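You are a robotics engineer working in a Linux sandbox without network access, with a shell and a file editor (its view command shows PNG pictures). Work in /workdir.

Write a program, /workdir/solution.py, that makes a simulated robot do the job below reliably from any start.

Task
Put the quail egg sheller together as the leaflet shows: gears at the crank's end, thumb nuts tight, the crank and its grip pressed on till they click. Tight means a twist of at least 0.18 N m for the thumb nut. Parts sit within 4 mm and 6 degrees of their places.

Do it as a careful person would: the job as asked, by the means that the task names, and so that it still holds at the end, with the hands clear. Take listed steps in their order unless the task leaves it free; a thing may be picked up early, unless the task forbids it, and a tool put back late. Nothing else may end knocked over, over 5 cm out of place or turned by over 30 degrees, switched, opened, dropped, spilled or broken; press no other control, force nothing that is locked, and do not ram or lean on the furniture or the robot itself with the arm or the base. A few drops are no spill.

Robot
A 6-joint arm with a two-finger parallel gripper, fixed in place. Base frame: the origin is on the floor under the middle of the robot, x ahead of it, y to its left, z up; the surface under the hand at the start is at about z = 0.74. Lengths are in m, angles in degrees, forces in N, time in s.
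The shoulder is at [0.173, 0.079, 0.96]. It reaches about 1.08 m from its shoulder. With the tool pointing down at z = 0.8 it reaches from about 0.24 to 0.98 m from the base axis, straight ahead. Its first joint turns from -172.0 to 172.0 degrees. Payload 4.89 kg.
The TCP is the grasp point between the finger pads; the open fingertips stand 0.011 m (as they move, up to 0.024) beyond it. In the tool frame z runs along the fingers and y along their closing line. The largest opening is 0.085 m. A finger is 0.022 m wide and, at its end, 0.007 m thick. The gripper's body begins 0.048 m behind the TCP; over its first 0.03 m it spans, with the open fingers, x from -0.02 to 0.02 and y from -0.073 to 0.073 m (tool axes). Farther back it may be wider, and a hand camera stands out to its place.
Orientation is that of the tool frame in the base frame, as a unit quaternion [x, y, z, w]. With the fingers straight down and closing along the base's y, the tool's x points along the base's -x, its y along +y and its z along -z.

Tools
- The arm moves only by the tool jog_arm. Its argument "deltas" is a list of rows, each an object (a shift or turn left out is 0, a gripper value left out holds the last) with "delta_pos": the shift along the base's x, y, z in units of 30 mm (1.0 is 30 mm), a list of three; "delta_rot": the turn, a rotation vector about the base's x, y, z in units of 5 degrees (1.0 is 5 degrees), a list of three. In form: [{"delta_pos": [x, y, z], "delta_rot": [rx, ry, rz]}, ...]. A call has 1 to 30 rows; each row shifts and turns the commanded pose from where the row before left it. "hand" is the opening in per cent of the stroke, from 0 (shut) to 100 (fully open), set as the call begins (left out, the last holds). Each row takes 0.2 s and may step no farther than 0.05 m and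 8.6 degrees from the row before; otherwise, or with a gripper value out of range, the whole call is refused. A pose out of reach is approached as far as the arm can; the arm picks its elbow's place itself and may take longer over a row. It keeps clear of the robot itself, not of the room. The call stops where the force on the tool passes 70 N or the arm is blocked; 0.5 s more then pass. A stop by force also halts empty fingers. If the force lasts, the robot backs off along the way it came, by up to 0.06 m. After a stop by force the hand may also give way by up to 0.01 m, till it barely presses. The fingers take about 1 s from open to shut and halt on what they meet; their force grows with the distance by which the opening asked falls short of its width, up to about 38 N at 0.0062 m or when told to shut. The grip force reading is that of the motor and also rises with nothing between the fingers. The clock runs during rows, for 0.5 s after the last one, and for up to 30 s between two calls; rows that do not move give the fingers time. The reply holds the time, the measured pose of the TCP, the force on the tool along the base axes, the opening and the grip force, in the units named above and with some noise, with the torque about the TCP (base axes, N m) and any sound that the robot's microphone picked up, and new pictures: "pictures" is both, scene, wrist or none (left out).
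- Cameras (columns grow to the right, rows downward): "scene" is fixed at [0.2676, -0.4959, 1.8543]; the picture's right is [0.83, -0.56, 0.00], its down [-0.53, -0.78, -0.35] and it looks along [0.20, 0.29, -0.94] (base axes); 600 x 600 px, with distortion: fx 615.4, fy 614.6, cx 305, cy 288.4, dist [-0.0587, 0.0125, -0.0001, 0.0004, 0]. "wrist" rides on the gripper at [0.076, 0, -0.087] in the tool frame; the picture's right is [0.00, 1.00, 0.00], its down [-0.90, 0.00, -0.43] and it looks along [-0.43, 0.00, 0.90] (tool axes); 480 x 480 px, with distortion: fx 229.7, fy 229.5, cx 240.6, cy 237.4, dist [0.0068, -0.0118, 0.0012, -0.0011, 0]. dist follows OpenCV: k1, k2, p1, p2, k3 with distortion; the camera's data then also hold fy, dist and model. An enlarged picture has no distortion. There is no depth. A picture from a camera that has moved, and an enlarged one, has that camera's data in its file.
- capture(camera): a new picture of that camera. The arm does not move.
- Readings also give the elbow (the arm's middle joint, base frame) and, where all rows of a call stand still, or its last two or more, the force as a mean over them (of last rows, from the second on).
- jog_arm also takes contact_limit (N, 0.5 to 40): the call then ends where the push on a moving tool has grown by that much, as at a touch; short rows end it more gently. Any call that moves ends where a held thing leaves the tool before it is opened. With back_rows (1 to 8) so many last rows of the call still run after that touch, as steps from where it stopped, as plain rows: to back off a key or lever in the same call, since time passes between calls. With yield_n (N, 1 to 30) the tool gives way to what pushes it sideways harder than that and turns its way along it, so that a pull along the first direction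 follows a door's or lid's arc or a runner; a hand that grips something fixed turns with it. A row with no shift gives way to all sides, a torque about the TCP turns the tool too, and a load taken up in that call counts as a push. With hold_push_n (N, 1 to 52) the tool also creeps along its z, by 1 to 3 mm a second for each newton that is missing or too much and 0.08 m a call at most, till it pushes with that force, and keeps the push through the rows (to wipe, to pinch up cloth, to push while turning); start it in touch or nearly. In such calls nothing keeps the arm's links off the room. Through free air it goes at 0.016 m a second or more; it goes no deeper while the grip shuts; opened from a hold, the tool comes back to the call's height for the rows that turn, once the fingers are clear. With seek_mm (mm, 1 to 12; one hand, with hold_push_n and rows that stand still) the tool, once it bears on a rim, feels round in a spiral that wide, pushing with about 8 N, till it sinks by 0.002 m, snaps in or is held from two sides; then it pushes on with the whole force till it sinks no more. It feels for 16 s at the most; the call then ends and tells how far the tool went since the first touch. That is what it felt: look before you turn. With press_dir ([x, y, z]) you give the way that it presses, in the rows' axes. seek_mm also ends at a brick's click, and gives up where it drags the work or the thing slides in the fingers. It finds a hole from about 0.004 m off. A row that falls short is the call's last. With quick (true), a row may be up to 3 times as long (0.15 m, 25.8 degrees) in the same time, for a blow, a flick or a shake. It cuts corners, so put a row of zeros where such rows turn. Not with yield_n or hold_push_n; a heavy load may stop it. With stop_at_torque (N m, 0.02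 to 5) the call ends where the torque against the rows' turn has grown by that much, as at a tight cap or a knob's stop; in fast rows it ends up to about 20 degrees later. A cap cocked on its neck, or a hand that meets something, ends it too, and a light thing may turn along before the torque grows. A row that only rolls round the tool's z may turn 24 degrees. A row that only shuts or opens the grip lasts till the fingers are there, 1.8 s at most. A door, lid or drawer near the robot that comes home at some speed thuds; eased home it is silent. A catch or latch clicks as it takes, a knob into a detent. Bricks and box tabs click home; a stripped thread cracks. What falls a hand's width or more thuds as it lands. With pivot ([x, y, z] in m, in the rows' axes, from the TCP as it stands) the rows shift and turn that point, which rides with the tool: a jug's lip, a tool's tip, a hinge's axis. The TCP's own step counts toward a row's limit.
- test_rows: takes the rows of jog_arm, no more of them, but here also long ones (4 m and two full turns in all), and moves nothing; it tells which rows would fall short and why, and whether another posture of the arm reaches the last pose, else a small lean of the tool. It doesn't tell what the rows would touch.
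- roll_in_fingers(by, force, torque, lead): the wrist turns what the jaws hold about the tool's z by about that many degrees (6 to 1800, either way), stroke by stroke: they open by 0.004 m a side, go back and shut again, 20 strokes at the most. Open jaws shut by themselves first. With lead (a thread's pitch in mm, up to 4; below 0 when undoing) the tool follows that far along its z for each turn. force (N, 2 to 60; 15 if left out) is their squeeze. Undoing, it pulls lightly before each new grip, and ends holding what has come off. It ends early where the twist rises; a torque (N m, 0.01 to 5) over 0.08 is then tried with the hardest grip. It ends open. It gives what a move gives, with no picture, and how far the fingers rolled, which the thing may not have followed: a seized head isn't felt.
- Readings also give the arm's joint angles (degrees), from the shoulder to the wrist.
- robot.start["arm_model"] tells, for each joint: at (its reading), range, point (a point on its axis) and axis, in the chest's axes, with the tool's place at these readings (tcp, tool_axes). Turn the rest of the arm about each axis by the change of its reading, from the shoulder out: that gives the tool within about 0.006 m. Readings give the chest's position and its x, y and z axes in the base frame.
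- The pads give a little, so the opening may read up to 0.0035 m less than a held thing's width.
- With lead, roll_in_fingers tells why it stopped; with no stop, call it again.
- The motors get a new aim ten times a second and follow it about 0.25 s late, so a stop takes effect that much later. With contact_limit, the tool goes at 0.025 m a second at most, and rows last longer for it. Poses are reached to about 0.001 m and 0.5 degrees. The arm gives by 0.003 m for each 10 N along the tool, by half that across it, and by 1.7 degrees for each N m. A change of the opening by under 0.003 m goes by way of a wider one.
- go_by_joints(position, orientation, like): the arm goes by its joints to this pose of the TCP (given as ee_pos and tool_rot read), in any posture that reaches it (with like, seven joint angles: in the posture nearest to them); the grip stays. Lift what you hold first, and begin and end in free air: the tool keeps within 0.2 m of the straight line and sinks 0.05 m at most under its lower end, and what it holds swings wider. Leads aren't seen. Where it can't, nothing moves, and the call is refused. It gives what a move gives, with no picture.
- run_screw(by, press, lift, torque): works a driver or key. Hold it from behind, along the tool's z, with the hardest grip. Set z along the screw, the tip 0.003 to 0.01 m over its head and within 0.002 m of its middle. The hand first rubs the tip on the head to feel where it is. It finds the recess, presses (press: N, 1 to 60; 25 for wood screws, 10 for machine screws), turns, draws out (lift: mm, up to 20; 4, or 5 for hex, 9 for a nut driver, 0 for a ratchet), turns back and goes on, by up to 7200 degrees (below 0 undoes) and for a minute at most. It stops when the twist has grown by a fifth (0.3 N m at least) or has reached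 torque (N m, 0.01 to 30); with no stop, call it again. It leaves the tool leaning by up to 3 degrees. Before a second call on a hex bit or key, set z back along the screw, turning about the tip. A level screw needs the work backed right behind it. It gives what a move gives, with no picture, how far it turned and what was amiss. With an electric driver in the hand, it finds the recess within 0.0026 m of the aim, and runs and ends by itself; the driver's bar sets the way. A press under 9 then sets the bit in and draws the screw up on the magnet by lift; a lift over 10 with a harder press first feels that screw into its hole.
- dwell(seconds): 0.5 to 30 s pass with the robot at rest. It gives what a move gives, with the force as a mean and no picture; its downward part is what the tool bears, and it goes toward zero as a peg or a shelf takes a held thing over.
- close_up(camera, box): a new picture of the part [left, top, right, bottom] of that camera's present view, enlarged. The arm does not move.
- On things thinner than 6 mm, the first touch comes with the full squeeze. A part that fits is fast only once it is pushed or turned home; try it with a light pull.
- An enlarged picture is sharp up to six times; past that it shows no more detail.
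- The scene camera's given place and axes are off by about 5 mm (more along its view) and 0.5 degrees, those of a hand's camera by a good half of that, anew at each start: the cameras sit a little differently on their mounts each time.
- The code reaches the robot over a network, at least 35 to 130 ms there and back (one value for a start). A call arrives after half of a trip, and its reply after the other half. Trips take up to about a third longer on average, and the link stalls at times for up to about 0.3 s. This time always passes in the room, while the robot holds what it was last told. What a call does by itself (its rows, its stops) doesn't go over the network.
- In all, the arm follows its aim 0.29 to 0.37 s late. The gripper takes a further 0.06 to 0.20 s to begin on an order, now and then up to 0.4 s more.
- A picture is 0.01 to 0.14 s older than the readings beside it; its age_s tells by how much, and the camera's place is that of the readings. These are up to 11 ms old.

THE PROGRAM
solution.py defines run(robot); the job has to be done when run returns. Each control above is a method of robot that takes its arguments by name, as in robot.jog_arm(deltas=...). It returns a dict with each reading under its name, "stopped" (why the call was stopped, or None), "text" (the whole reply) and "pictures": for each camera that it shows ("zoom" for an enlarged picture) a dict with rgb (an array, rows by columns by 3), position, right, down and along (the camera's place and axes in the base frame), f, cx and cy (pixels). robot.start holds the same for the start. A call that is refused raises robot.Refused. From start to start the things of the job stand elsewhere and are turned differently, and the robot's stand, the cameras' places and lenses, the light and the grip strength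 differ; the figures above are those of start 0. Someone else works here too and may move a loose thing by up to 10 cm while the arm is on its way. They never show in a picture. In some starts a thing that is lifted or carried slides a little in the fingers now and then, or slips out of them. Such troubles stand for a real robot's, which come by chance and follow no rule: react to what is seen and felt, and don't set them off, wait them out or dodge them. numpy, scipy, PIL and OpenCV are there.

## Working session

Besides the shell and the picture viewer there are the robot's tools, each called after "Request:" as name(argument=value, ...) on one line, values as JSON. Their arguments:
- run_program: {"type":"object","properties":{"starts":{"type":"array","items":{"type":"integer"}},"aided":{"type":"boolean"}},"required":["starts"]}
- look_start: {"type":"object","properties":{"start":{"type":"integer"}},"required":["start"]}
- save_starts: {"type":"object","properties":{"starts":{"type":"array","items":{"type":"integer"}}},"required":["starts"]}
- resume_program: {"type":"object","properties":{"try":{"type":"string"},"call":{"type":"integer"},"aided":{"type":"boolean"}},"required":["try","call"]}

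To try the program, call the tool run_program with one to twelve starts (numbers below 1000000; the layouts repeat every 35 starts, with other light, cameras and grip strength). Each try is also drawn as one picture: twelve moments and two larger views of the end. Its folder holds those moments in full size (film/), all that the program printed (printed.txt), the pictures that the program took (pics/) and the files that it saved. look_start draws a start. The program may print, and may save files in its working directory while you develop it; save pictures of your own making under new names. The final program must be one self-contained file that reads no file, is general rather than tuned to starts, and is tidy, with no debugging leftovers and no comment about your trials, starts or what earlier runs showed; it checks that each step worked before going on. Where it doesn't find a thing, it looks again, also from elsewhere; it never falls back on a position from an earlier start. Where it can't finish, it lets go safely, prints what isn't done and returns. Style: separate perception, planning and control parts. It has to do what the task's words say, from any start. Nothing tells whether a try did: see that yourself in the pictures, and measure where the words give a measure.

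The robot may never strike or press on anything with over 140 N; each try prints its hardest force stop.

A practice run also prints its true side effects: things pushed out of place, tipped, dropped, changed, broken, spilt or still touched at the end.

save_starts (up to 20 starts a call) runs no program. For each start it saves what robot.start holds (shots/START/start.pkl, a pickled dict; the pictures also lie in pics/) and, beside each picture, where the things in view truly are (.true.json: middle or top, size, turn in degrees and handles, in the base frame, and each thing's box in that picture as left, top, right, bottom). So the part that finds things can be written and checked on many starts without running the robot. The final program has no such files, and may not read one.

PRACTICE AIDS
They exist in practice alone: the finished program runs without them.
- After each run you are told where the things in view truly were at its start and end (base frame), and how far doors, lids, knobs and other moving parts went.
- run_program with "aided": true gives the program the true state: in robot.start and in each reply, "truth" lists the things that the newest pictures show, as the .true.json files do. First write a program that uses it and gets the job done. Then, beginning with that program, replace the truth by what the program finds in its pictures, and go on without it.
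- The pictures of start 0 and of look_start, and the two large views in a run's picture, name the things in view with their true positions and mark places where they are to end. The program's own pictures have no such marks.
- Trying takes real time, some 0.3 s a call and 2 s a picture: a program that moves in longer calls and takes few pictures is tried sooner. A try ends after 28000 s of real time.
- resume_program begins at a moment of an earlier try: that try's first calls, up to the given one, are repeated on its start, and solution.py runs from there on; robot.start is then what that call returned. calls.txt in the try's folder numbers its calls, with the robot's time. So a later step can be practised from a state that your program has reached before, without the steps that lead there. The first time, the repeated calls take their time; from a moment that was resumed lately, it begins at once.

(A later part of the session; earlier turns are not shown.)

```bash
cd /workdir && cat src/g_grasp.py
```

```text
@dataclass(eq=False)
class Grasp:
    """A way to hold a part: the tool's pose in the part's own frame, and the width between the pads."""
    pose: np.ndarray
    width: float
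    cost: float = 0.0
    fitting: bool = True        # the part can be fitted when it is held so

    @property
    def by_edges(self):
        """Whether it spans a flat-lying pane, which the fingertips must reach right down to the ground for."""
        return self.width > FULL_GAP - 10


def pinches(centre, width, depths, cost=0.0, closing=Y, approach=-Z, pitches=(0,), asides=(0,), fitting=True):
    """Grasps across a point, with the fingertips so deep beyond it and pitched about the closing line."""
    level = from_axes(np.cross(closing, approach), approach, centre)
    return [Grasp(level @ turn(Y * pitch) @ shift(aside, 0, depth - fingertip(width)) @ turn(Z * half), width,
                  cost + 0.4 * (depths[0] - depth) + 0.2 * abs(aside), fitting)
            for depth, pitch, aside, half in itertools.product(depths, pitches, asides, (0, 180))]


def turning_pinches(centre, width, depths, closing=Y):
    """Slanted grasps, by which a part can be laid on another side."""
    pitches = [side * pitch for pitch in (30, 45, 60, 90, 120, 135, 150) for side in (1, -1)] + [180]
    return pinches(centre, width, depths, 2.0, closing, pitches=pitches, asides=(0, 4, -4), fitting=False)


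def roller_pinches(middle, width):
    return [grasp for x in (0, -16, 16, -34, 34)
            for grasp in pinches((middle + x, 0, 0), width, (5, 3.5), abs(x) / 10)
            + pinches((middle + x, 0, 0), width, (2.2,), 5 + abs(x) / 10)]


def edge_pinches():
    """Grasps across a fallen pane: slanted ones to stand it on end by, and upright ones to move it by."""
    ways = [(0, (25, 40, 55), 4), (22, (25, 40, 55), 10), (0, (0,), 4), (35, (0,), 6), (-60, (0,), 7), (60, (0,), 7)]
    return [grasp for x, pitches, cost in ways
            for grasp in pinches((x, 0, 40.1), 80, (4, -0.5), cost, -Z, Y, pitches, (11,), False)]


SLANTS = (15, -15, 30, -30)
GRASPS = {
    "catcher": (pinches((0, 0, 36), 55, (12, 8)) + pinches((0, 0, 36), 55, (10,), 2, pitches=SLANTS)
                + pinches((0, 25, 32), 3.4, (7,), 5, unit([0, 1, -0.125]), unit([0, -0.125, -1]))
                + turning_pinches((0, 0, 32), 54, (10, 5, 0))),
    "pan": (pinches((0, 0, 10), 58, (4, 1)) + pinches((0, 28, 10), 2, (4, 1), 2)
            + turning_pinches((0, 0, 9), 58, (4, 0))),
    "roller": roller_pinches(4, 22),
    "spiral": roller_pinches(9, 19),
    "pane": pinches((0, 0, 74), 3, (7, 5, 3)) + pinches((0, 0, 74), 3, (7, 4), 4, pitches=(45, 32)) + edge_pinches(),
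    "cover": pinches((-24, 4, 15), 16, (7.5, 4)) + pinches((-24, 4, 15), 16, (3,), 3, pitches=SLANTS),
    "nut": pinches((0, 0, 11), 27.4, (5.5, 3)) + turning_pinches((0, 0, 10), 27.4, (5, 2, 0)),
    "shaft": (pinches((0, 0, 100), 14, (9,))
              + pinches((0, 0, 100), 14, (5, 2, 0), 3, pitches=(*SLANTS, 45, -45, 60, -60), asides=(0, 4, -4))
              + turning_pinches((0, 0, 86), 14, (5, 2)) + turning_pinches((0, 0, 33), 14, (4,))),
    "hopper": (pinches((0, 0, 28), 54, (6, 0)) + pinches((0, 0, 28), 54, (6,), 2, pitches=SLANTS)
               + pinches((0, 25.2, 35), 3.6, (6,), 5) + turning_pinches((0, 0, 23), 54, (8, 3))),
    "crank": (pinches((0, 0, 9), 21.6, (6, 3)) + turning_pinches((0, 0, 8), 21.6, (4, 1))
              + turning_pinches((16.5, 0, 7), 54.6, (3, 0, -2), X)),
    "stopper": (pinches((0, 0, 18), 15.7, (5, 3)) + pinches((0, 0, 19), 15.7, (4, 2), 2, pitches=SLANTS)
                + turning_pinches((0, 0, 8.7), 53.7, (6, 2))),
    "grip": pinches((0, 0, 15), 17.9, (7, 2)) + turning_pinches((0, 0, 13), 17.9, (5, 2, 0)),
}


@dataclass
class Reach:
    """A grasp at one pose of its part, how far the fingers can open there, and how far above it they must stay."""
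    grasp: Grasp
    pose: np.ndarray
    opening: float
    rise: float = 0.0
    cost: float = 0.0

    @property
    def tool(self):
        return self.pose @ self.grasp.pose


@dataclass
class Step:
    """One part's way into the sheller."""
    name: str
    kind: str
    base: str                   # the step whose part it sits on
    place: np.ndarray           # its pose on that part
    gates: tuple                # heights over the seat at which it enters something, the highest first
    guided: float = 2.5         # the height from which it can go nowhere but to its seat
    finish: str = None          # "screw" or "click"

    def seat(self, world):
        return world.seated[self.base].pose @ self.place


def leaflet_steps(far):
    """The steps in the leaflet's order; of a pair, the part on the frame's far side (y = ±1) comes first."""
    def pair(kind, place, *rest):
        return [Step(f"{which} {kind}", kind, "frame", shift(side * place[0], side * place[1], place[2]), *rest)
                for which, side in (("first", far), ("second", -far))]

    return [Step("catcher", "catcher", "frame", shift(*RING, FLOOR), (7,)),
            Step("pan", "pan", "frame", shift(z=FLOOR), (WALL_TOP - FLOOR, 4.5)),
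            *pair("roller", (0, ROLLER_Y, ROLLER_Z), (59, 50, 14), 8),
            Step("spiral", "spiral", "frame", shift(0, SPIRAL_Y, SPIRAL_Z), (38, 30, 24), 10),
            *pair("pane", (0, PANE_Y, FLOOR), (WALL_TOP - FLOOR,), 45),
            Step("cover", "cover", "frame", shift(z=WALL_TOP), (STUD_TOP - WALL_TOP,), 10),
            *pair("nut", (*STUD, COVER_TOP), (STUD_TOP - COVER_TOP, 7), 9, "screw"),
            Step("shaft", "shaft", "frame", shift(*BUSH, FLOOR), (COVER_TOP - FLOOR, 64, 16.5, 10.5), 12),
            Step("hopper", "hopper", "cover", shift(*MOUTH, -2.3), (7.3,)),
            Step("crank", "crank", "shaft", shift(z=108), (12,), 14, "click"),
            Step("stopper", "stopper", "hopper", shift(z=34.3), (7.5,)),
            Step("grip", "grip", "crank", shift(CRANK_ARM, 0, 8.5), (16.5,), 18.5, "click")]


class Site:
    """Some poses of a thing (each with a cost) at which the hand may take it up or let it go."""

    def __init__(self, planner, thing, poses, taking, rises=(0,)):
        self.kinematics, self.table, self.poses, self.rises = planner.kinematics, planner.world.table, poses, rises
        self.slacks, self.least = ((9, 5, 3), 1.0) if taking else ((6, 3, 1.8), 0.4)
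        centre, others = poses[0][0][:3, 3], planner.world.without(thing)
        x, y = np.mgrid[-160:160:4, -160:160:4].reshape(2, -1) + centre[:2, None]
        points = np.concatenate([np.column_stack([x, y, np.full(x.size, self.table)])]
                                + [other.points for other in others])
        self.all_round = cKDTree(points[::8])
        points = points[length(points - centre) < 230]
        self.obstacles = points[points[:, 2] > ground(points, others, self.table) - 1]

    def best(self, grasp):
        """The best reach for a grasp that the hand has room for and the arm gets to, or None."""
        options, best = [], None
        for pose, cost in self.poses:
            tool = pose @ grasp.pose
            lean = angle_between(tool[:3, 2], -Z)
            if lean < 63:
                cost += (lean / 35) ** 2 + abs(lean_and_yaw(tool)[1] - heading(tool[:3, 3])) / 250
                options += [(cost + 0.4 * rise, pose, rise) for rise in self.rises]
        for cost, pose, rise in sorted(options, key=lambda option: option[0]):
            if best and best.cost < cost + 1.5:
                break
            cramp, opening = self._opening(shift(z=rise) @ pose @ grasp.pose, grasp.width)
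            if cost + cramp < (best.cost if best else np.inf) and self._within_reach(pose @ grasp.pose):
                best = Reach(grasp, pose, opening, rise, cost + cramp)
        return best

    def _opening(self, tool, width):
        """How cramped the hand is at a pose, and how far it had best open there."""
        options = [(np.inf, width)]
        for slack in self.slacks if hand_clearance(tool, width, self.obstacles) >= self.least else ():
            opening = min(width + 2 * slack, FULL_GAP)
            room = min(hand_clearance(tool @ shift(z=-back), opening, self.obstacles) for back in (0, 20, 42))
            if room >= self.least:
                options.append((6 / (room + 0.5) + 6 / slack, opening))
            if room > 4:
                break
        return min(options)

    def _within_reach(self, tool):
        joints = self.kinematics.posture(tool)
        if joints is None or self.kinematics.posture(shift(z=90) @ tool) is None:
            return False
        wrist = self.kinematics.wrist(joints)
        return min(self.all_round.query(wrist)[0].min(), wrist[:, 2].min() - self.table) > WRIST_RADIUS + 8


class Planner:
    """Chooses grasps, places to lay things down and places to look from."""

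    def __init__(self, kinematics, world, eye):
        self.kinematics, self.world, self.eye = kinematics, world, eye

    def terrain(self, margin=15, floor=35):
        return Terrain(self.world.without(), self.world.table + floor, margin)

    def transfer(self, thing, goal, fitting, spoilt=()):
        """The best pair of reaches that takes a thing to a site, or None; spoilt grasps are the last choice."""
        kind = thing.kind
        start = Site(self, thing, [(thing.pose @ like, 0.0) for like in kind.likes(15)], True)
        best, lowest = None, np.inf
        for grasp in sorted(GRASPS[kind.name], key=lambda grasp: grasp.cost):
            cost = grasp.cost + 3 * spoilt.count(grasp)
            if cost + 3 > lowest or fitting and not grasp.fitting:
                continue
            if hand_clearance(grasp.pose, min(grasp.width + 6, FULL_GAP), kind.shape.points) < 0.5:
                continue
            take = start.best(grasp)
            leave = take and goal.best(grasp)
            if leave and cost + take.cost + leave.cost < lowest:
                best, lowest = (take, leave), cost + take.cost + leave.cost
        return best

    def seat_site(self, thing, step, near=None):
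        """A part's seat as a site; if a pose is given, the part is best turned as it is there."""
        poses = [step.seat(self.world) @ like for like in thing.kind.likes(10 if thing.kind.long else 15)]
        rises = [rise for rise in (0, 3, 6, 9) if rise < step.guided and not (rise and step.finish)]
        return Site(self, thing, [(pose, 0.0 if near is None else turned(pose, near) / 10) for pose in poses],
                    False, rises)

    def to_seat(self, thing, step, spoilt=()):
        return self.transfer(thing, self.seat_site(thing, step), True, spoilt)

    def prop_sites(self, thing):
        """The sites at which a thing's holder can prop it up."""
        for holder, prop in itertools.product(self.world.all(thing.kind.holder), thing.kind.props):
            yield Site(self, thing, [(holder.pose @ prop @ like, 0.0) for like in thing.kind.likes()], False)

    def open_sites(self, thing):
        """Sites in the open for a thing, the right way up first, and best turned otherwise than it is now."""
        kind, place = thing.kind, self.free_place(thing)
        ups = [*kind.ups] + [-up for up in kind.ups if kind.thin] + [turn(Y * kind.topples)[:3, 2]] * bool(kind.topples)
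        terrain = Terrain(self.world.without(thing), self.world.table, 5)
        for up in sorted(ups, key=lambda up: angle_between(up, kind.ups[0])):
            stance = Stance(kind.shape, swing(up, Z)).pose
            poses = [shift(*place) @ turn(Z * yaw) @ stance for yaw in range(0, 360, 30)]
            yield Site(self, thing, [(pose, 3.0 * (kind.apart(pose, thing.pose)[1] < 70)
                                      - terrain.headroom(apply(pose, kind.shape.points))) for pose in poses], False)

    def to_free_place(self, thing, spoilt=()):
        """Reaches that lay a thing down elsewhere, as nearly the right way up as one move can."""
        sites = itertools.chain(self.prop_sites(thing), self.open_sites(thing))
        return next(filter(None, (self.transfer(thing, site, False, spoilt) for site in sites)), None)

    def free_place(self, thing):
        """A point on level ground near a thing and in easy reach, with room all round it."""
        world, others = self.world, self.world.without(thing)
        x, y = np.mgrid[250:900:5, -850:450:5]
        points = np.column_stack([x.ravel(), y.ravel(), np.zeros(x.size)])
        points[:, 2] = ground(points, others, world.table)
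        hull = cv2.convexHull(np.concatenate([other.points[:, :2] for other in others if other.kind.level])
                              .astype(np.float32))
        inside = cv2.fillConvexPoly(np.zeros(x.shape, np.uint8), ((hull - (250, -850)) / 5)[..., ::-1].astype(int), 1)
        heights = points[:, 2].reshape(x.shape)
        even = (inside > 0) & (ndimage.maximum_filter(heights, 5) == ndimage.minimum_filter(heights, 5))
        bare = Terrain(others, world.table, 0).under(points).reshape(x.shape) < world.table + BOARD + 2
        level_room, free_room = (5 * ndimage.distance_transform_edt(mask).ravel() - thing.kind.shape.radius
                                 for mask in (even, bare))
        stretch = np.maximum(np.abs(length(points[:, :2] - self.kinematics.points[0, :2]) - 600) - 130, 0)
        merit = (3 * np.minimum(level_room, 25) + np.minimum(free_room, 90) + 5 * np.minimum(free_room, 0)
                 - 0.05 * length(points - thing.centre) - stretch)
        return points[np.where((even & bare).ravel(), merit, -np.inf).argmax()]

    def shown(self, tool, screens, points, others):
        """The share of the points that the camera would see; the screens ride with the tool."""
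        return self.eye.camera(tool, [apply(tool, screen) for screen in screens]).shows(points, others).mean()

    def viewpoints(self, thing, yaw, farther=0):
        """Three tool poses from which the empty hand's camera sees a thing from different sides."""
        terrain, others = self.terrain(), screens_near(thing, self.world.without())
        level = tool_pose((0, 0, 0), heading(thing.centre) + np.clip(wrapped(yaw - heading(thing.centre)), -100, 100))
        fingers, options = [hand_triangles(FULL_GAP)], []
        for side, slant in itertools.product(range(0, 360, 30), (0.38, 0.15, 0.65)):
            way = unit(slant * towards(side) - Z)
            aimed = swing(level[:3, :3] @ unit([-0.08, 0, 1]), way) @ level
            for distance in np.array([250, 310, 400]) + thing.kind.shape.radius / 2 + farther:
                tool = shift(*thing.centre - distance * way - (aimed @ CAMERA_IN_TOOL)[:3, 3]) @ aimed
                if self.roomy(tool, terrain):
                    merit = self.shown(tool, fingers, thing.points[:60], others) - abs(slant - 0.38) - distance / 2000
                    options.append((merit, way, tool))
                    break
        if len(options) < 3:
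            return [tool for _, _, tool in options]
        merits, ways, tools = map(np.array, zip(*options))
        threes = np.array(list(itertools.combinations(range(len(options)), 3)))
        apart = length(ways[threes] - ways[np.roll(threes, 1, axis=1)]).min(1)
        return list(tools[threes[(merits[threes].sum(1) + 4 * np.minimum(apart, 0.6)).argmax()]])

    def roomy(self, tool, terrain):
        """Whether the arm gets to a pose with its open hand and its wrist well above the terrain."""
        joints = self.kinematics.posture(tool)
        if joints is None:
            return False
        balls = self.kinematics.wrist(joints)[:, None] + WRIST_RADIUS * np.array([X, -X, Y, -Y, -Z])
        return terrain.headroom(np.concatenate([apply(tool, hand_points(FULL_GAP)), *balls])) > 35

    def side_views(self, tool, body, screens, sheller):
        """Two poses, turned like the tool, from which the camera sees the sheller past the held part."""
        terrain, poses = self.terrain(), []
        ahead, aside = unit(tool[:3, 0] * (1, 1, 0)), unit(tool[:3, 1] * (1, 1, 0))
        for side in (1, -1):
            options = []
            for forward, sideways in itertools.product((-110, -55, 0, 55), (50, 110)):
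                pose = shift(*forward * ahead + side * sideways * aside + 30 * Z) @ tool
                pose = shift(z=max(25 - terrain.headroom(apply(pose, body)), 0)) @ pose
                if self.kinematics.posture(pose) is not None:
                    merit = self.shown(pose, screens, sheller.points[:80], ())
                    options.append((merit - length(pose[:3, 3] - tool[:3, 3]) / 1000, pose))
            poses += [pose for _, pose in sorted(options, key=lambda option: -option[0])[:1]]
        return poses
```

```bash
cd /workdir && cat src/h_arm.py
```

```text
# ==================================================================================================
# Control: the arm, and the hand with what it holds
# ==================================================================================================

class Trouble(Exception):
    """Something did not go as planned; the step can be tried again."""


class Arm:
    """Moves the arm and the fingers, and keeps their latest readings."""

    def __init__(self, robot, kinematics):
        self.robot, self.kinematics = robot, kinematics
        self._read(robot.start)
        self.aim = self.pose        # the commanded pose, from which the next row goes on
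        self.held_gap = None        # the opening at which the fingers shut on what they hold

    def _read(self, reply):
        self.pose = shift(*1000 * np.array(reply["ee_pos"]))
        self.pose[:3, :3] = Rotation.from_quat(reply["tool_rot"]).as_matrix()
        self.gap = 1000 * reply["finger_gap"]
        self.force = np.array(reply.get("mean force", reply["contact_force"]))
        self.joints = np.array(reply["joint angles"])[self.kinematics.moving]
        self.heard, self.rolled = str(reply.get("heard", "")), reply.get("fingers rolled", 0.0)

    def _call(self, control, **arguments):
        try:
            reply = control(**arguments)
        except self.robot.Refused as refusal:
            raise Trouble(f"the robot refused a move ({refusal})") from refusal
        self._read(reply)
        return reply["stopped"] or ""

    def _unloaded(self):
        """Where the tool would be if nothing pushed on it."""
        along = self.pose[:3, 2]
        return shift(*-0.15 * (self.force + (self.force @ along) * along)) @ self.pose

    def _astray(self, aim):
        return length(self._unloaded()[:3, 3] - aim[:3, 3]) > 4 or turned(self.pose, aim) > 2

    def _aim_after(self, path, stopped, options):
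        """The commanded pose after a call, from the rows and the readings together."""
        if "force on the tool changed" in stopped:
            return nearest_on(path, self.pose[:3, 3])
        if stopped or self._astray(path[-1]) or "hold_push_n" in options:
            return self._unloaded()
        slow = "contact_limit" in options or length(path[-1][:3, 3] - path[0][:3, 3]) < 10
        return blend(path[-1], self.pose, 0.0 if length(self.force + Z) > 2.5 else 0.3 if slow else 0.08)

    def follow(self, poses, opening=None, **options):
        """Goes through the poses, a row for each; gives why it was stopped, if it was."""
        if opening is not None:
            options["hand"], self.held_gap = float(np.clip(100 * opening / FULL_GAP, 0, 100)), None
        for first in range(0, len(poses), 30):
            path = [self.aim, *poses[first:first + 30]]
            rows = [{"delta_pos": ((there[:3, 3] - here[:3, 3]) / 30).tolist(),
                     "delta_rot": (rotation_vector(there @ inverse(here)) / 5).tolist()}
                    for here, there in zip(path, path[1:])]
            stopped = self._call(self.robot.jog_arm, deltas=rows, **options)
            if not stopped and "hold_push_n" not in options and self._astray(path[-1]):
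                stopped = self._call(self.robot.jog_arm, deltas=[{}] * 3)
            self.aim = self._aim_after(path, stopped, options)
            if self.held_gap and self.gap < max(self.held_gap - 12, 0.4 * self.held_gap):
                self.held_gap = None
                raise Trouble("it has slipped out of the fingers")
            if stopped:
                return stopped
        return ""

    def line(self, goal, step=45.0, **options):
        return self.follow(straight(self.aim, goal, step), **options)

    def rest(self, rows, **options):
        return self.follow([self.aim] * rows, **options)

    def travel(self, goal, body, terrain, opening=None):
        """Goes to a pose over whatever stands between; the body is what rides with the tool."""
        joints = self.kinematics.posture(goal)
        if joints is None:
            raise Trouble("a pose is out of the arm's reach")
        for _ in range(2):
            change = joints - self.joints
            stopped = self.follow(route(self.aim, goal, change[0] - change[-1], body, terrain, 22) + [goal], opening)
            if length(goal[:3, 3] - self.pose[:3, 3]) < 6 and turned(goal, self.pose) < 3:
                return
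            if "force" in stopped or "blocked" in stopped:
                break
        raise Trouble(f"the arm did not arrive ({stopped})")

    def press(self, force, **options):
        """Pushes down with a force for a moment; gives whether a click was heard."""
        self.rest(8, hold_push_n=force, **options)
        return "snap" in self.heard or "click" in self.heard

    def ease_off(self):
        for _ in range(3):
            if length(self.force) > 3.5:
                self.follow([self.pose] * 3)

    def roll(self, angle, **options):
        """Turns what the fingers hold, stroke by stroke, and ends open; gives why it stopped, if it did."""
        stopped = self._call(self.robot.roll_in_fingers, by=angle, **options)
        self.aim, self.held_gap = self.pose, None
        return stopped


class Hand:
    """The arm with its camera and whatever it holds, moving among the known things."""

    def __init__(self, robot):
        kinematics = Kinematics(robot.start)
        self.arm, self.eye, self.world = Arm(robot, kinematics), Eye(robot), World()
        self.planner = Planner(kinematics, self.world, self.eye)
        self.hold = None        # the held part's pose in the tool frame
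        self.taken = None       # the reach by which it was taken up

    @property
    def grasp(self):
        return Grasp(inverse(self.hold), self.taken.grasp.width)

    def body(self):
        """Points of the hand and the held part, in the tool frame."""
        held = self.world.held
        if held is None:
            return np.concatenate([hand_points(FULL_GAP), hand_points(45), hand_points(10)])
        return np.concatenate([hand_points(round(self.arm.gap)), apply(self.hold, held.kind.shape.points[:400])])

    def screens(self, with_part=True):
        """What stands in the camera's view, in the tool frame."""
        held = self.world.held if with_part else None
        return [hand_triangles(self.arm.gap)] + ([apply(self.hold, held.kind.shape.triangles)] if held else [])

    def go(self, goal, opening=None):
        """Travels to a pose; the fingers open wider only once they are above everything."""
        arm, terrain = self.arm, self.planner.terrain()
        sunk = -terrain.headroom(apply(arm.aim, self.body()))
        if opening is not None and opening > arm.gap + 3 and sunk > 0:
            arm.line(shift(z=sunk) @ arm.aim, 20)
        arm.travel(goal, self.body(), terrain, opening)

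    def shoot(self, points, margin, with_part=True):
        tool = self.arm.pose
        return self.eye.shoot(tool, [apply(tool, screen) for screen in self.screens(with_part)], points[:300], margin)

    def visit(self, poses, points, margin, opening=None):
        """Pictures of some points from these poses, the nearest first."""
        views, poses = [], list(poses)
        if not poses:
            raise Trouble("there is no place in reach to look from")
        while poses:
            poses.sort(key=lambda pose: length(pose[:3, 3] - self.arm.pose[:3, 3]) + 4 * turned(pose, self.arm.pose))
            self.go(poses.pop(0), opening)
            views.append(self.shoot(points, margin))
        return views

    def look_round(self, thing, margin):
        """Pictures of a thing, and of a margin round it, from three sides."""
        poses = self.planner.viewpoints(thing, lean_and_yaw(self.arm.pose)[1], max(margin - 60, 0))
        return self.visit(poses, thing.points, margin, FULL_GAP)

    def take(self, thing, reach):
        """Grasps a thing, after a last look at it from just above."""
        arm, kind = self.arm, thing.kind
        self.go(reach.tool @ shift(z=-42), reach.opening)
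        view, screens = self.shoot(thing.points, 10), screens_near(thing, self.world.without())
        pose = refine([view], kind.shape, reach.pose, screens, Doubt((1, 1, 0.1), (0.05, 0.05, 0.3)), (1, 0.5, 0.3))
        if quality([view], kind, pose, screens) < 0.5 * thing.quality or kind.apart(pose, reach.pose)[0] > 3:
            raise Trouble(f"the {kind.name} has been moved")
        tool = blend(reach.pose, pose, 0.5) @ reach.grasp.pose
        if not arm.line(tool @ shift(z=-24), 5, contact_limit=5):
            arm.line(tool, 2.5, contact_limit=5)
        if length(arm.pose[:3, 3] - tool[:3, 3]) > 3:
            arm.line(arm.aim @ shift(z=-30), 10)
            self.world.stale = True
            raise Trouble(f"the fingers met something on the way to the {kind.name}")
        if reach.grasp.by_edges and arm.line(shift(z=-7) @ arm.aim, 0.4, contact_limit=2.5):
            arm.line(shift(z=1.2) @ arm.aim)
        arm.rest(1, opening=0)
        self.world.held, self.taken, self.hold = thing, reach, inverse(reach.grasp.pose)
        self.hold[[0, 2], 3] += (inverse(arm.pose) @ tool)[[0, 2], 3]
        if not max(reach.grasp.width - 5, 0.3 * reach.grasp.width) < arm.gap < reach.grasp.width + 4:
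            self.release(reach.opening)
            raise Trouble(f"the fingers did not close on the {kind.name}")
        arm.held_gap = arm.gap

    def lift(self):
        """Draws the held part straight up, out of whatever is round it; lets go of it if it is stuck."""
        arm, start = self.arm, self.arm.aim
        sunk = -self.planner.terrain(0, 0).headroom(apply(start @ self.hold, self.world.held.kind.shape.points))
        if arm.line(shift(z=max(sunk + 8, 20)) @ start, 4.5, contact_limit=9):
            arm.line(start, 2, contact_limit=15)
            self.release(self.taken.opening)
            raise Trouble("it does not come up")

    def look_at_held(self):
        """Measures how the held part lies in the fingers; gives the view, which also shows what is under it."""
        arm, held = self.arm, self.world.held
        points = apply(arm.pose @ self.hold, held.kind.shape.points[:150])
        view = self.shoot(np.concatenate([points, points - 45 * Z]), 25, False)
        seen = in_fingers(view, held.kind, arm.pose @ self.hold, arm.pose @ shift(z=fingertip(arm.gap) - 6))
        if seen.quality < 0.25:
            raise Trouble("it is not in the fingers as it was")
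        held.pose, held.quality, self.hold = seen.pose, seen.quality, inverse(arm.pose) @ seen.pose
        view.screens.append(held.triangles)
        return view

    def lower(self, tool, gates, floor, guided):
        """Lowers the held part towards a tool pose, feeling for the gates; gives whether it got to where it is guided."""
        arm, kind = self.arm, self.world.held.kind
        limit, pace, probe = (2.2, 0.6, 0.8) if kind.long and kind.axis is not Z else (4, 1, 1.2)
        nudge, pull, tried, depths = np.zeros(3), np.zeros(3), [], []

        def sink():
            top, aim = arm.aim[2, 3] - tool[2, 3], shift(*nudge) @ tool
            heights = descent(top, floor, (*gates, 0), pace, 12 if kind.thin else 2)
            return arm.follow([shift(z=height) @ aim for height in heights], contact_limit=limit)

        def back_off():
            raised = shift(z=2.5) @ arm.aim
            arm.follow([raised, shift(*nudge[:2], raised[2, 3] - tool[2, 3]) @ tool])

        above = shift(z=arm.aim[2, 3] - tool[2, 3]) @ tool
        arm.follow(straight(arm.aim, above, 5) + [above] * 3, contact_limit=6)
        weight = arm.force
        for _ in range(24):
            if not sink() or arm.pose[2, 3] - tool[2, 3] < guided:
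                return True
            arm.follow([shift(z=-probe) @ arm.aim] * 4)
            felt, height = arm.force - weight, arm.pose[2, 3] - tool[2, 3]
            if depths and height < min(depths) - 3:
                tried, depths = [], []
            if length(felt) < 0.7:
                continue
            tried, depths = tried + [nudge], depths + [height]
            if len(tried) > (7 if kind.long else 12):
                break
            pull = pull + np.clip(0.4 * felt, -1, 1) * (1, 1, 0)
            nudge = next_nudge(pull, tried)
            back_off()
        if tried:
            nudge = tried[np.argmin(depths)]
            back_off()
            sink()
        return arm.pose[2, 3] - tool[2, 3] < guided + 2.5

    def release(self, opening):
        """Opens the fingers and draws them back along themselves."""
        arm, thing = self.arm, self.world.held
        arm.ease_off()
        thing.pose, self.world.held = arm.pose @ self.hold, None
        arm.rest(1, opening=opening)
        arm.line(arm.aim @ shift(z=-30), 5, contact_limit=10)

    def put_down(self, reach):
        """Sets the held part down gently at a reach's pose."""
        self.go(shift(z=40) @ reach.pose @ self.grasp.pose)
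        with contextlib.suppress(Trouble):
            self.look_at_held()
        self.lower(reach.pose @ self.grasp.pose, (20, 14, 7) if self.world.held.kind.long else (5,), -12, 3)
        self.release(reach.opening)

    def let_go(self):
        """Gets the hand empty without letting anything fall, and notes where a lost part may lie."""
        arm, thing = self.arm, self.world.held
        if thing and arm.held_gap:
            with contextlib.suppress(Trouble):
                self.lift()
                sites = () if thing.kind.long else self.planner.open_sites(thing)
                self.put_down(next(filter(None, (site.best(self.grasp) for site in sites)), self.taken))
        if self.world.held and arm.held_gap:
            with contextlib.suppress(Trouble):
                arm.line(shift(z=self.world.table - arm.aim[2, 3]) @ arm.aim, 3, contact_limit=4)
                self.release(arm.gap + 8)
        if self.world.held:
            thing.pose, thing.quality = arm.pose @ self.hold, 0.0
            thing.pose = shift(z=-max(self.planner.terrain(0, 0).headroom(thing.points), 0)) @ thing.pose
            self.world.held = None

    def withdraw(self):
        """Raises the empty hand clear of everything."""
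        with contextlib.suppress(Trouble):
            room = self.planner.terrain().headroom(apply(self.arm.aim, self.body()))
            self.arm.line(shift(z=max(40 - room, 0)) @ self.arm.aim, 5, contact_limit=10)
```

```bash
cd /workdir && cat src/b_shapes.py src/b_tkinds.py
```

```text
# ==================================================================================================
# The shapes of the things.  Each has z up as it sits in the sheller, and x towards the gears.
# ==================================================================================================

WALL_INSIDE, WALL_OUTSIDE, WALL_TOP, FLOOR = 84.2, 96.1, 95.0, 13.7
ROLLER_Y, ROLLER_Z, SPIRAL_Y, SPIRAL_Z, PANE_Y = 12.0, 48.0, 26.0, 74.1, 43.2
STUD, BUSH, RING, MOUTH = (90.5, 40.0), (106.0, -31.8), (-133.3, 0.0), (22.0, -6.0)
STUD_TOP, COVER_TOP, CRANK_ARM = 115.0, 100.0, 36.0
ROUGH_TABLE = 740.0
BOARD, SOCKET, CLIPS = 10.0, (98.0, 0.0), (-56.0, 64.0)


def frame_shape():
    def slot(y, axle, top):
        side = [(5.3, top), (3.4, top - 4), (3.4, axle - 3)]
        return [(y + dy, z) for dy, z in side] + [(y - dy, z) for dy, z in side[::-1]]

    def wall(middle):
        return [(-50, FLOOR), (50, FLOOR), (50, WALL_TOP), *slot(SPIRAL_Y, SPIRAL_Z, WALL_TOP),
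                *middle, (-50, WALL_TOP)]

    def roller_slots(top):
        return slot(ROLLER_Y, ROLLER_Z, top) + slot(-ROLLER_Y, ROLLER_Z, top)

    outlet = [(18.8, WALL_TOP), (18.8, 59), *roller_slots(59), (-31.1, 59), (-31.1, WALL_TOP)]
    bodies = [block(-166.7, 122.9, -61.7, 61.7, 5, FLOOR),
              along_x(prism(wall(roller_slots(WALL_TOP)), WALL_INSIDE, WALL_OUTSIDE)),
              along_x(prism(wall(outlet), -WALL_OUTSIDE, -WALL_INSIDE)),
              lathe([(28.9, FLOOR), (28.9, 20.3), (24.4, 20.3), (24.4, FLOOR)], RING),
              lathe([(8.8, FLOOR), (8.8, 30.1), (6.5, 30.1), (4.4, 27)], BUSH, 20)]
    for side in (1, -1):
        bodies.append(lathe([(3, WALL_TOP), (3, STUD_TOP - 1), (2, STUD_TOP), (0, STUD_TOP)],
                            side * np.array(STUD), 14))
        bodies.append(block(-70.2, 70.2, *sorted([side * 30.1, side * 33.9]), FLOOR, 18))
        for rib in (1, -1):
            a, b = sorted([side * PANE_Y + rib * 1.95, side * PANE_Y + rib * 6.8])
            outline = [(a, FLOOR), (b, FLOOR), (b, 91.4), (b - 1.5, 94.9), (a + 1.5, 94.9), (a, 91.4)]
            bodies += [along_x(prism(outline, 78.2, WALL_INSIDE)),
                       along_x(prism(outline, -WALL_INSIDE, -78.2))]
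    return Shape(*bodies)


def roller_shape(radius, gear):
    body = [(3, 81.6), (radius - 1.8, 81.6), (radius, 79.8)]
    profile = [(0, -100), (3, -100), *[(r, -x) for r, x in body], *body[::-1],
               (3, 98.3), (gear, 98.3), (gear, 105.3), (3, 105.3), (3, 108), (0, 108)]
    return Shape(along_x(lathe(profile, sides=24)))


def pan_shape():
    rings = [np.column_stack([rectangle(-82 + inset, 82 - inset, -29 + inset, 29 - inset, 6.5 - inset),
                              np.full(24, z)]) for inset, z in ((0, 1), (0, 15), (1.1, 17.6), (1.8, 2))]
    return Shape(skin(rings), block(-80.2, 80.2, -27.2, 27.2, 0, 2, 4.7))


def cover_shape():
    holes = [(20, MOUTH), (3.6, STUD), (3.6, -np.array(STUD)), (7.55, BUSH)]
    return Shape(block(-102, 122, -52, 52, 0, 5, 6.5), block(-51.5, -12.5, -3.7, 11.7, 5, 24.5, 2.5),
                 *[lathe([(radius, 5), (radius, 4.99)], at) for radius, at in holes])


def crank_shape():
    hub = [(0, 1.8), (4.2, 1.8), (5.85, 0), (10.8, 0), (10.8, 16), (5.85, 16), (4.2, 14.2), (0, 14.2)]
    return Shape(lathe(hub), block(8.5, 43.8, -5.6, 5.6, 0.3, 8.5, 2),
                 lathe([(3, 8.5), (3, 24), (2, 25), (0, 25)], (CRANK_ARM, 0), 16))


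def rack_shape():
    bodies = [block(-115, 124, -168, 142, 0, BOARD), block(-115, 124, 136, 142, BOARD, 31)]
    for x in (-93, 87):
        notches = [(y + dy, z) for y in (-29, -83, -133) for dy, z in ((4, 37), (4, 28), (-4, 28), (-4, 37))]
        bodies.append(along_x(prism([(-155, BOARD), (-11, BOARD), (-11, 37), *notches, (-155, 37)], x, x + 6)))
    for x, y, side in itertools.product(CLIPS, (87, 119), (-8, 2)):
        bodies.append(block(x - 8, x + 8, y + side, y + side + 6, BOARD, 24))
    return Shape(*bodies)


def board_shape():
    return Shape(block(-127, 127, -153, 150, 0, BOARD), block(-127, 127, 144, 150, BOARD, 31),
                 lathe([(12, BOARD), (12, 30), (4.5, 30)], SOCKET, 20))


def leaflet_shape():
    panels = [block(x, x + 100, y, y + 87, 1, 1.01)
              for x, y in itertools.product(range(-200, 200, 100), range(13, 270, 87))]
    return Shape(*[apply(turn(X * 60), body) for body in (block(-212, 212, 0, 305, 0, 1), *panels)])


SHAPES = {
    "leaflet": leaflet_shape(),
    "rack": rack_shape(),
    "board": board_shape(),
    "frame": frame_shape(),
    "catcher": Shape(lathe([(0, 0), (22, 0), (23.4, 2), (23.4, 8.2), (27.5, 38.2), (24.1, 38.2),
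                            (20.6, 4), (0, 4)], sides=40)),
    "pan": pan_shape(),
    "roller": roller_shape(11, 11.6),
    "spiral": roller_shape(9, 17.2),
    "pane": Shape(block(-82.9, 82.9, -1.4, 1.4, 0.2, 80)),
    "cover": cover_shape(),
    "nut": Shape(lathe([(0, 1), (3, 1), (4.1, 0), (7.75, 0), (7.75, 5.1), (13.7, 5.1), (13.7, 17),
                        (4.1, 17), (3, 16), (0, 16)])),
    "shaft": Shape(lathe([(0, 0), (3, 0), (4, 1), (4, 20), (7.05, 24.4), (7.05, 41.4), (4, 46.4),
                          (4, 72), (7.05, 75.9), (7.05, 108), (4, 108), (4, 119), (3, 120), (0, 120)],
                         sides=24)),
    "hopper": Shape(lathe([(16.2, 0), (18, 0), (19.4, 2), (19.4, 7.3), (27, 7.3), (27, 41.8),
                           (23.4, 41.8), (23.4, 20), (16.2, 7.3), (16.2, 0)], sides=40)),
    "crank": crank_shape(),
    "stopper": Shape(lathe([(0, 0), (20, 0), (22.5, 3), (22.5, 7.5), (26.85, 7.5), (26.85, 10),
                            (7.85, 10), (7.85, 24.5), (5.6, 26.3), (0, 26.3)], sides=40)),
    "grip": Shape(lathe([(0, 1.5), (3.1, 1.5), (4.5, 0), (8.95, 0), (8.95, 24), (5.6, 27), (0, 27)])),
}

# Each colour as its ranges of log(red / green), log(blue / green) and brightness.
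COLOURS = {
    "red": ((0.5, 9), (-0.36, 0.3), (0.15, 9)),
    "pink": ((0.24, 9), (-0.2, 0.3), (0.15, 9)),
    "orange": ((0.28, 0.75), (-9, -0.42), (0.15, 9)),
    "wood": ((0.07, 0.38), (-0.6, -0.13), (0.2, 9)),
    "blue": ((-9, -0.22), (0.1, 9), (0.1, 9)),
    "teal": ((-0.36, -0.05), (-0.15, 0.12), (0.15, 9)),
    "dark": ((-0.17, 0.17), (-0.2, 0.22), (-9, 0.42)),
    "pale": ((-0.1, 0.17), (-0.24, 0.16), (0.3, 9)),
    "grey": ((-0.17, 0.2), (-0.25, 0.24), (-9, 9)),
    "ground": ((-0.14, 0.36), (-0.56, 0.2), (-9, 9)),
}

FULL_GAP = 85.0
CAMERA_IN_TOOL = from_axes(Y, [-0.4304, 0, 0.9026], [76.3, 0, -87.0])


def fingertip(gap):
    """How far the fingertips stand beyond the tool point at an opening."""
    return np.sqrt(57.15 ** 2 - (gap / 2 - 5.5) ** 2) - 32.8


def hand_pieces(gap):
    """The hand's +y half as convex pieces: an outline in the tool's y and z, and a span in its x."""
    y, z = gap / 2, fingertip(gap)
    knuckle_y, knuckle_z = 64 + 0.08 * gap, -66 - 0.28 * gap
    return [
        (rectangle(y, y + 7, z - 38, z), -11, 11),
        (rectangle(y + 7, y + 13.5, z - 38, z - 5), -8, 8),
        ([(y + 1.5, z - 57), (y + 32, z - 57), (y + 32, z - 46), (y + 14, z - 37), (y + 1.5, z - 37)],
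         -15, 15),
        ([(6, -77), (20, -80), (y + 14, z - 48), (y + 2, z - 43)], -19.5, 19.5),
        ([(knuckle_y - 16, knuckle_z - 8), (knuckle_y + 2, knuckle_z - 4), (y + 33, z - 48),
          (y + 18, z - 52)], -14, 14),
        ([(0, -100), (44, -100), (44, -78), (21, -48), (0, -48)], -16, 16),
        (rectangle(0, 39, -200, -83), -39, 39),
        (rectangle(0, 18, -125, -80), -53, 0),
        (rectangle(0, 14, -125, -79), 0, 99),
    ]


def hand_triangles(gap):
    """The fingers and the palm, which stand in the hand camera's view."""
    half = np.concatenate([along_x(prism(*piece)) for piece in hand_pieces(gap)[:6]])
    return np.concatenate([half, half * (-1, -1, 1)])


@dataclass(eq=False)
class Kind:
    """A sort of thing: how it looks, how it can lie and which turns leave it the same."""
    name: str
    paint: dict                 # the least share of it that shows in each colour
    ups: tuple = (Z,)           # its own directions that can point up at rest, the usual one first
    axis: np.ndarray = None     # it is round about this axis
    flips: tuple = ()           # half a turn about each of these leaves it the same
    count: int = 1
    heights: tuple = (0, BOARD)     # of its lowest point over the table, as a rule
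    yaws: tuple = (0, 360)      # the range of its heading
    topples: float = 0          # a tilt from which it falls back the right way up
    bears: bool = False         # other things lie on it
    holder: str = None          # the thing that can hold it upright
    holds: tuple = ()           # its poses there
    props: tuple = ()           # and those of them in which it can be stood up again after a fall
    shape: Shape = None

    def __post_init__(self):
        self.shape = self.shape or SHAPES[self.name]

    @property
    def long(self):
        return self.shape.radius > 50

    @property
    def thin(self):
        return np.ptp(self.shape.corners, axis=0).min() < 5

    @property
    def level(self):
        """Whether it always stands flat on the table."""
        return len(self.heights) == 1

    def likes(self, step=360):
        """The turns that leave it the same, in such steps where it is round."""
        if self.axis is not None:
            return [turn(self.axis * angle) for angle in range(0, 360, step)]
        return [np.eye(4)] + [turn(flip * 180, self.shape.centre) for flip in self.flips]

    def nearest_like(self, pose, other):
        """Of the poses that look the same as this one, the one least turned from the other."""
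        if self.axis is None:
            return min((pose @ like for like in self.likes()), key=lambda like: turned(like, other))
        like = swing(other[:3, :3] @ self.axis, pose[:3, :3] @ self.axis) @ other
        like[:3, 3] = pose[:3, 3]
        return like

    def apart(self, pose, other):
        """How far, and by what angle, two poses of it are apart."""
        centre = self.shape.centre
        return length(apply(pose, centre) - apply(other, centre)), turned(self.nearest_like(pose, other), other)


def on_end(*leans):
    """A pane's poses on the rack where it stands on a short edge between a clip and the back wall."""
    return tuple(shift(x, 132.1 - lean / 4.5, BOARD + 0.3) @ turn(X * -lean) @ turn(Y * -90) @ shift(82.9, 0, -40)
                 for lean in leans for x in CLIPS)


KINDS = {kind.name: kind for kind in [
    Kind("frame", {"pale": 0.5}, heights=(0,)),
    Kind("leaflet", {"pale": 0.4}, heights=(0,), yaws=(-130, -50)),
    Kind("rack", {"wood": 0.4}, heights=(0,), bears=True),
    Kind("board", {"wood": 0.4}, heights=(0,), bears=True),
    Kind("cover", {"red": 0.8}, (Z, unit([-0.15, 0, -1]))),
    Kind("pane", {"teal": 0.3}, (Y,), flips=(X, Y, Z), count=2, holder="rack",
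         holds=(shift(4, 87, BOARD), shift(4, 119, BOARD), *on_end(12, 16)), props=on_end(8)),
    Kind("roller", {"orange": 0.7}, axis=X, heights=(0, BOARD, 20), count=2),
    Kind("spiral", {"pale": 0.5, "pink": 0.07}, axis=X, heights=(-2.5, 5, 15)),
    Kind("pan", {"grey": 0.6}, (Z, -Z), flips=(Z,), topples=62),
    Kind("catcher", {"blue": 0.8}, (Z, unit([1, 0, 0.11]), -Z), axis=Z),
    Kind("stopper", {"red": 0.8}, (Z, unit([-0.61, 0, -0.79]), -Z), axis=Z, topples=50),
    Kind("hopper", {"pale": 0.5}, (Z, X, -Z), axis=Z),
    Kind("shaft", {"grey": 0.2}, (X,), axis=Z, holder="board", holds=(shift(*SOCKET, BOARD),)),
    Kind("crank", {"dark": 0.7}, (Z, unit([-0.12, 1, 0]), unit([-0.12, -1, 0]), unit([0.2, 0, -1]))),
    Kind("nut", {"dark": 0.6}, (Z, X, -Z), axis=Z, count=2),
    Kind("grip", {"red": 0.8}, (Z, X, -Z), axis=Z),
]}


@dataclass(eq=False)
class Thing:
    kind: Kind
    pose: np.ndarray
    quality: float = 0.0        # how well the pictures bore it out when it was last seen

    @property
    def centre(self):
        return apply(self.pose, self.kind.shape.centre)

    @property
    def points(self):
        return apply(self.pose, self.kind.shape.points)

    @property
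    def triangles(self):
        return apply(self.pose, self.kind.shape.triangles)
```

```bash
cd /workdir && cat src/f_kin.py src/e_eye.py
```

```text
# ==================================================================================================
# Planning: the arm's reach, clearance, paths and grasps
# ==================================================================================================

DOWN = from_axes(-X, -Z, np.zeros(3))
WRIST_RADIUS = 60.0


def tool_pose(position, yaw, pitch=0.0):
    """The tool pointing down, pitched towards its camera's side and then turned about the vertical."""
    return shift(*position) @ turn(Z * yaw) @ turn(Y * pitch) @ DOWN


def lean_and_yaw(pose):
    """Splits a tool pose's turn into a lean (a rotation vector) and a turn about the vertical."""
    lean = swing(-Z, pose[:3, 2])
    return rotation_vector(lean), heading(-(inverse(lean) @ pose)[:3, 0])


class Kinematics:
    """The arm's joints, from the model that the robot gives of itself."""

    def __init__(self, start):
        model = start["arm_model"]
        chest = from_axes(start["chest axes"][0], start["chest axes"][2],
                          np.array(start["chest position"]) * 1000)
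        self.moving = np.flatnonzero(length(np.array(model["axis"])) > 0.5)
        self.axes = unit(np.array(model["axis"])[self.moving] @ chest[:3, :3].T)
        self.points = apply(chest, np.array(model["point"])[self.moving] * 1000)
        self.zero = np.array(model["at"])[self.moving]
        self.limits = np.array(model["range"])[self.moving]
        self.tool = chest @ from_axes(model["tool_axes"][0], model["tool_axes"][2],
                                      np.array(model["tcp"]) * 1000)

    def forward(self, joints):
        """The tool's pose, and each joint's place and axis."""
        chain, points, axes = np.eye(4), [], []
        for axis, point, angle in zip(self.axes, self.points, joints - self.zero):
            points.append(apply(chain, point))
            axes.append(chain[:3, :3] @ axis)
            chain = chain @ turn(axis * angle, point)
        return chain @ self.tool, np.array(points), np.array(axes)

    def solve(self, goal, joints):
        """The joint angles for a pose, in the posture of the given ones; None if out of reach."""
        for _ in range(30):
            pose, points, axes = self.forward(joints)
            error = np.r_[(goal[:3, 3] - pose[:3, 3]) / 300,
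                          cv2.Rodrigues(goal[:3, :3] @ pose[:3, :3].T)[0][:, 0]]
            if length(error) < 3e-3:
                return joints
            jacobian = np.column_stack([np.cross(axes, pose[:3, 3] - points) / 300, axes]).T
            step = np.linalg.solve(jacobian.T @ jacobian + 1e-4 * np.eye(6), jacobian.T @ error)
            joints = joints + np.degrees(step) / max(1.0, np.abs(step).max() / 0.5)
        return None

    def posture(self, goal):
        """The joint angles for a pose, with the elbow up and well within their ranges, or None."""
        swung = heading(goal[:3, 3] - self.points[0]) - heading(self.tool[:3, 3] - self.points[0])
        spun = lean_and_yaw(goal)[1] - lean_and_yaw(self.tool)[1]
        joints = self.solve(goal, self.zero + [swung, 0, 0, 0, 0, swung - spun])
        if joints is None:
            return None
        joints[-1] = wrapped(joints[-1])
        room = np.minimum(joints - self.limits[:, 0], self.limits[:, 1] - joints)
        return joints if np.all(room > (8, 8, 4, 8, 8, 14)) and min(joints[[2, 4]]) > 18 else None

    def wrist(self, joints):
        """Points along the forearm's end and the wrist, each the middle of a ball of WRIST_RADIUS."""
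        points = self.forward(joints)[1]
        return np.array([(points[2] + 3 * points[3]) / 4, points[3], points[3:5].mean(0), points[4], points[5]])


@functools.lru_cache(maxsize=None)
def hand_planes(gap):
    """The planes that bound the hand's pieces, as seven rows of coefficients for each piece."""
    pieces = []
    for corners, x0, x1 in hand_pieces(gap):
        corners = np.asarray(corners, float)
        normals = unit(np.roll(corners, -1, axis=0) - corners)[:, ::-1] * (1, -1)
        planes = [(0, *normal, -normal @ corner) for normal, corner in zip(normals, corners)
                  if abs(corner[0]) > 1e-6 or normal[0] > -0.99]
        pieces.append(np.resize([(-1, 0, 0, x0), (1, 0, 0, -x1), *planes], (7, 4)))
    return np.array(pieces, np.float32)


def hand_clearance(tool, gap, points):
    """How far, up to 15 mm, the hand at a pose and an opening keeps from all these points."""
    x, y, z = apply(inverse(tool), points).T
    near = (np.abs(x - 20) < 95) & (np.abs(y) < 92) & (z < 40)
    folded = np.array([x[near], np.abs(y[near]), z[near], np.ones(near.sum())], np.float32)
    return (hand_planes(round(gap, 1)) @ folded).max(1).min(initial=15.0)


@functools.lru_cache(maxsize=None)
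def hand_points(gap):
    """Points along the edges of the hand's pieces."""
    half = np.array([(x, *corner) for corners, x0, x1 in hand_pieces(gap) for corner in corners
                     for x in np.linspace(x0, x1, 2 + int((x1 - x0) / 20))])
    return np.concatenate([half, half * (1, -1, 1)])


class Terrain:
    """The height of whatever stands on the table, widened by a margin."""
    CELL, CORNER, SIZE = 5.0, np.array([-200.0, -1200.0]), 420

    def __init__(self, things, table, margin=15):
        heights = np.full((self.SIZE, self.SIZE), table)
        for thing in things:
            np.maximum.at(heights, self._cells(thing.points), thing.points[:, 2])
        self.heights = ndimage.maximum_filter(heights, 2 * int(margin / self.CELL) + 1)

    def _cells(self, points):
        return tuple(np.clip((points[:, :2] - self.CORNER) / self.CELL, 0, self.SIZE - 1).astype(int).T)

    def under(self, points):
        return self.heights[self._cells(points)]

    def headroom(self, points):
        return (points[:, 2] - self.under(points)).min()


def straight(start, end, step=45.0):
    """Poses along a line, no farther apart than a step and than a row may turn."""
    count = int(max(length(end[:3, 3] - start[:3, 3]) / step, turned(start, end) / 8)) + 1
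    return [blend(start, end, (index + 1) / count) for index in range(count)]


def route(start, goal, spin, body, terrain, headroom):
    """Poses from start to goal that turn by about the spin and keep the body over the terrain."""
    (lean, yaw), (goal_lean, goal_yaw) = lean_and_yaw(start), lean_and_yaw(goal)
    spin = spin + wrapped(goal_yaw - yaw - spin)
    way = goal[:3, 3] - start[:3, 3]
    count = 3 * (int(max(length(way) / 42, (abs(spin) + length(goal_lean - lean)) / 7.5)) + 1)
    poses = [shift(*start[:3, 3] + share * way) @ turn(lean + share * (goal_lean - lean))
             @ turn(Z * (yaw + share * spin)) @ DOWN for share in np.linspace(0, 1, count + 1)]
    needs = ndimage.maximum_filter1d([pose[2, 3] + headroom - terrain.headroom(apply(pose, body))
                                      for pose in poses], 7)
    arch = np.minimum(np.maximum.accumulate(needs), np.maximum.accumulate(needs[::-1])[::-1])
    stops = [shift(z=max(height - pose[2, 3], 0)) @ pose for pose, height in zip(poses, arch)][::3]
    path = straight(start, stops[0]) + stops[:1] if stops[0][2, 3] > start[2, 3] + 1 else []
    for here, there in zip(stops, stops[1:]):
        path += straight(here, there)
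    return path + (stops[-1:] + straight(stops[-1], goal, 25) if stops[-1][2, 3] > goal[2, 3] else [])


def descent(top, bottom, gates, pace, doubt):
    """Heights from top to bottom, a row for each: at the slow pace near the gates, else in long strides."""
    heights = []
    while top > bottom:
        near = any(-doubt - 1 < top - gate < doubt + 4 for gate in gates)
        top = max(top - (pace if near else 4), bottom)
        heights.append(top)
    return heights


def nearest_on(path, point):
    """The pose along a path that comes nearest to a point."""
    poses = []
    for here, there in zip(path, path[1:]):
        way = there[:3, 3] - here[:3, 3]
        poses.append(blend(here, there, np.clip((point - here[:3, 3]) @ way / (way @ way + 1e-9), 0, 1)))
    return min(poses, key=lambda pose: length(pose[:3, 3] - point))


def next_nudge(pull, tried):
    """The small sideways shift, not yet tried, that lies nearest to where the felt forces point."""
    nudges = [0.9 * (a * X + b * towards(60)) for a, b in itertools.product(range(-3, 4), repeat=2)]
    return min((nudge for nudge in nudges if all(length(nudge - other) > 0.1 for other in tried)),
               key=lambda nudge: length(nudge - pull) + 0.3 * length(nudge))


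# ==================================================================================================
# Perception: the hand camera, and what is known of the table
# ==================================================================================================

class Eye:
    """Takes pictures with the hand camera."""

    def __init__(self, robot):
        self.robot, self.mount = robot, Mount()
        self.width = robot.start["pictures"]["wrist"]["rgb"].shape[1]
        self.whole = self.take((0, 0), 1, ())

    def take(self, corner, share, screens):
        """A square part of the view; its corner and its side are shares of the whole width."""
        box = np.r_[corner, np.add(corner, share)] * self.width
        reply = self.robot.close_up(camera="wrist", box=np.round(box).tolist())
        return View(reply["pictures"]["zoom"], self.mount, screens)

    def camera(self, tool, screens):
        """The camera as it would be with the tool at a pose."""
        return Camera(tool @ CAMERA_IN_TOOL, self.whole.f, self.whole.middle, self.whole.size, self.mount, screens)

    def shoot(self, tool, screens, points, margin):
        """A picture that shows as much as it can of these points and a margin round them."""
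        camera = self.camera(tool, screens)
        spread = (points[:, None] + margin * np.array([X, -X, Y, -Y])).reshape(-1, 3)
        pixels = np.clip(camera.project(spread) / self.width, 0, 1)
        share = max(np.ptp(pixels, axis=0).max(), 1 / 6)
        return self.take(np.clip((pixels.min(0) + pixels.max(0) - share) / 2, 0, 1 - share), share, screens)


class World:
    """The things on the table, the parts already in the frame and the part in the hand."""

    def __init__(self):
        self.table = ROUGH_TABLE
        self.things = []
        self.seated = {}
        self.held = None
        self.stale = False      # something was not as it is noted here, so all should be looked at again

    def all(self, name):
        return [thing for thing in self.things if thing.kind.name == name]

    def loose(self, name):
        return [thing for thing in self.all(name) if thing not in self.seated.values()]

    def without(self, *things):
        """The things that stand or lie somewhere, but for these."""
        return [thing for thing in self.things if thing not in things and thing is not self.held]

    @property
    def frame(self):
        return self.seated["frame"]

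    def sheller(self):
        """The frame and the parts in it as one thing."""
        to_frame = inverse(self.frame.pose)
        shape = Shape(*[apply(to_frame, thing.triangles) for thing in self.seated.values()])
        return Thing(Kind("sheller", {}, heights=(0,), shape=shape), self.frame.pose)

    def move_sheller(self, pose):
        """Notes a new pose of the frame, and with it of all that is in it or on it."""
        to_frame, corners = inverse(self.frame.pose), self.frame.kind.shape.corners
        for thing in self.without():
            centre = apply(to_frame, thing.centre)
            if thing in self.seated.values() or np.all(((corners.min(0) < centre) & (centre < corners.max(0)))[:2]):
                thing.pose = pose @ to_frame @ thing.pose
        self.frame.pose = pose
```

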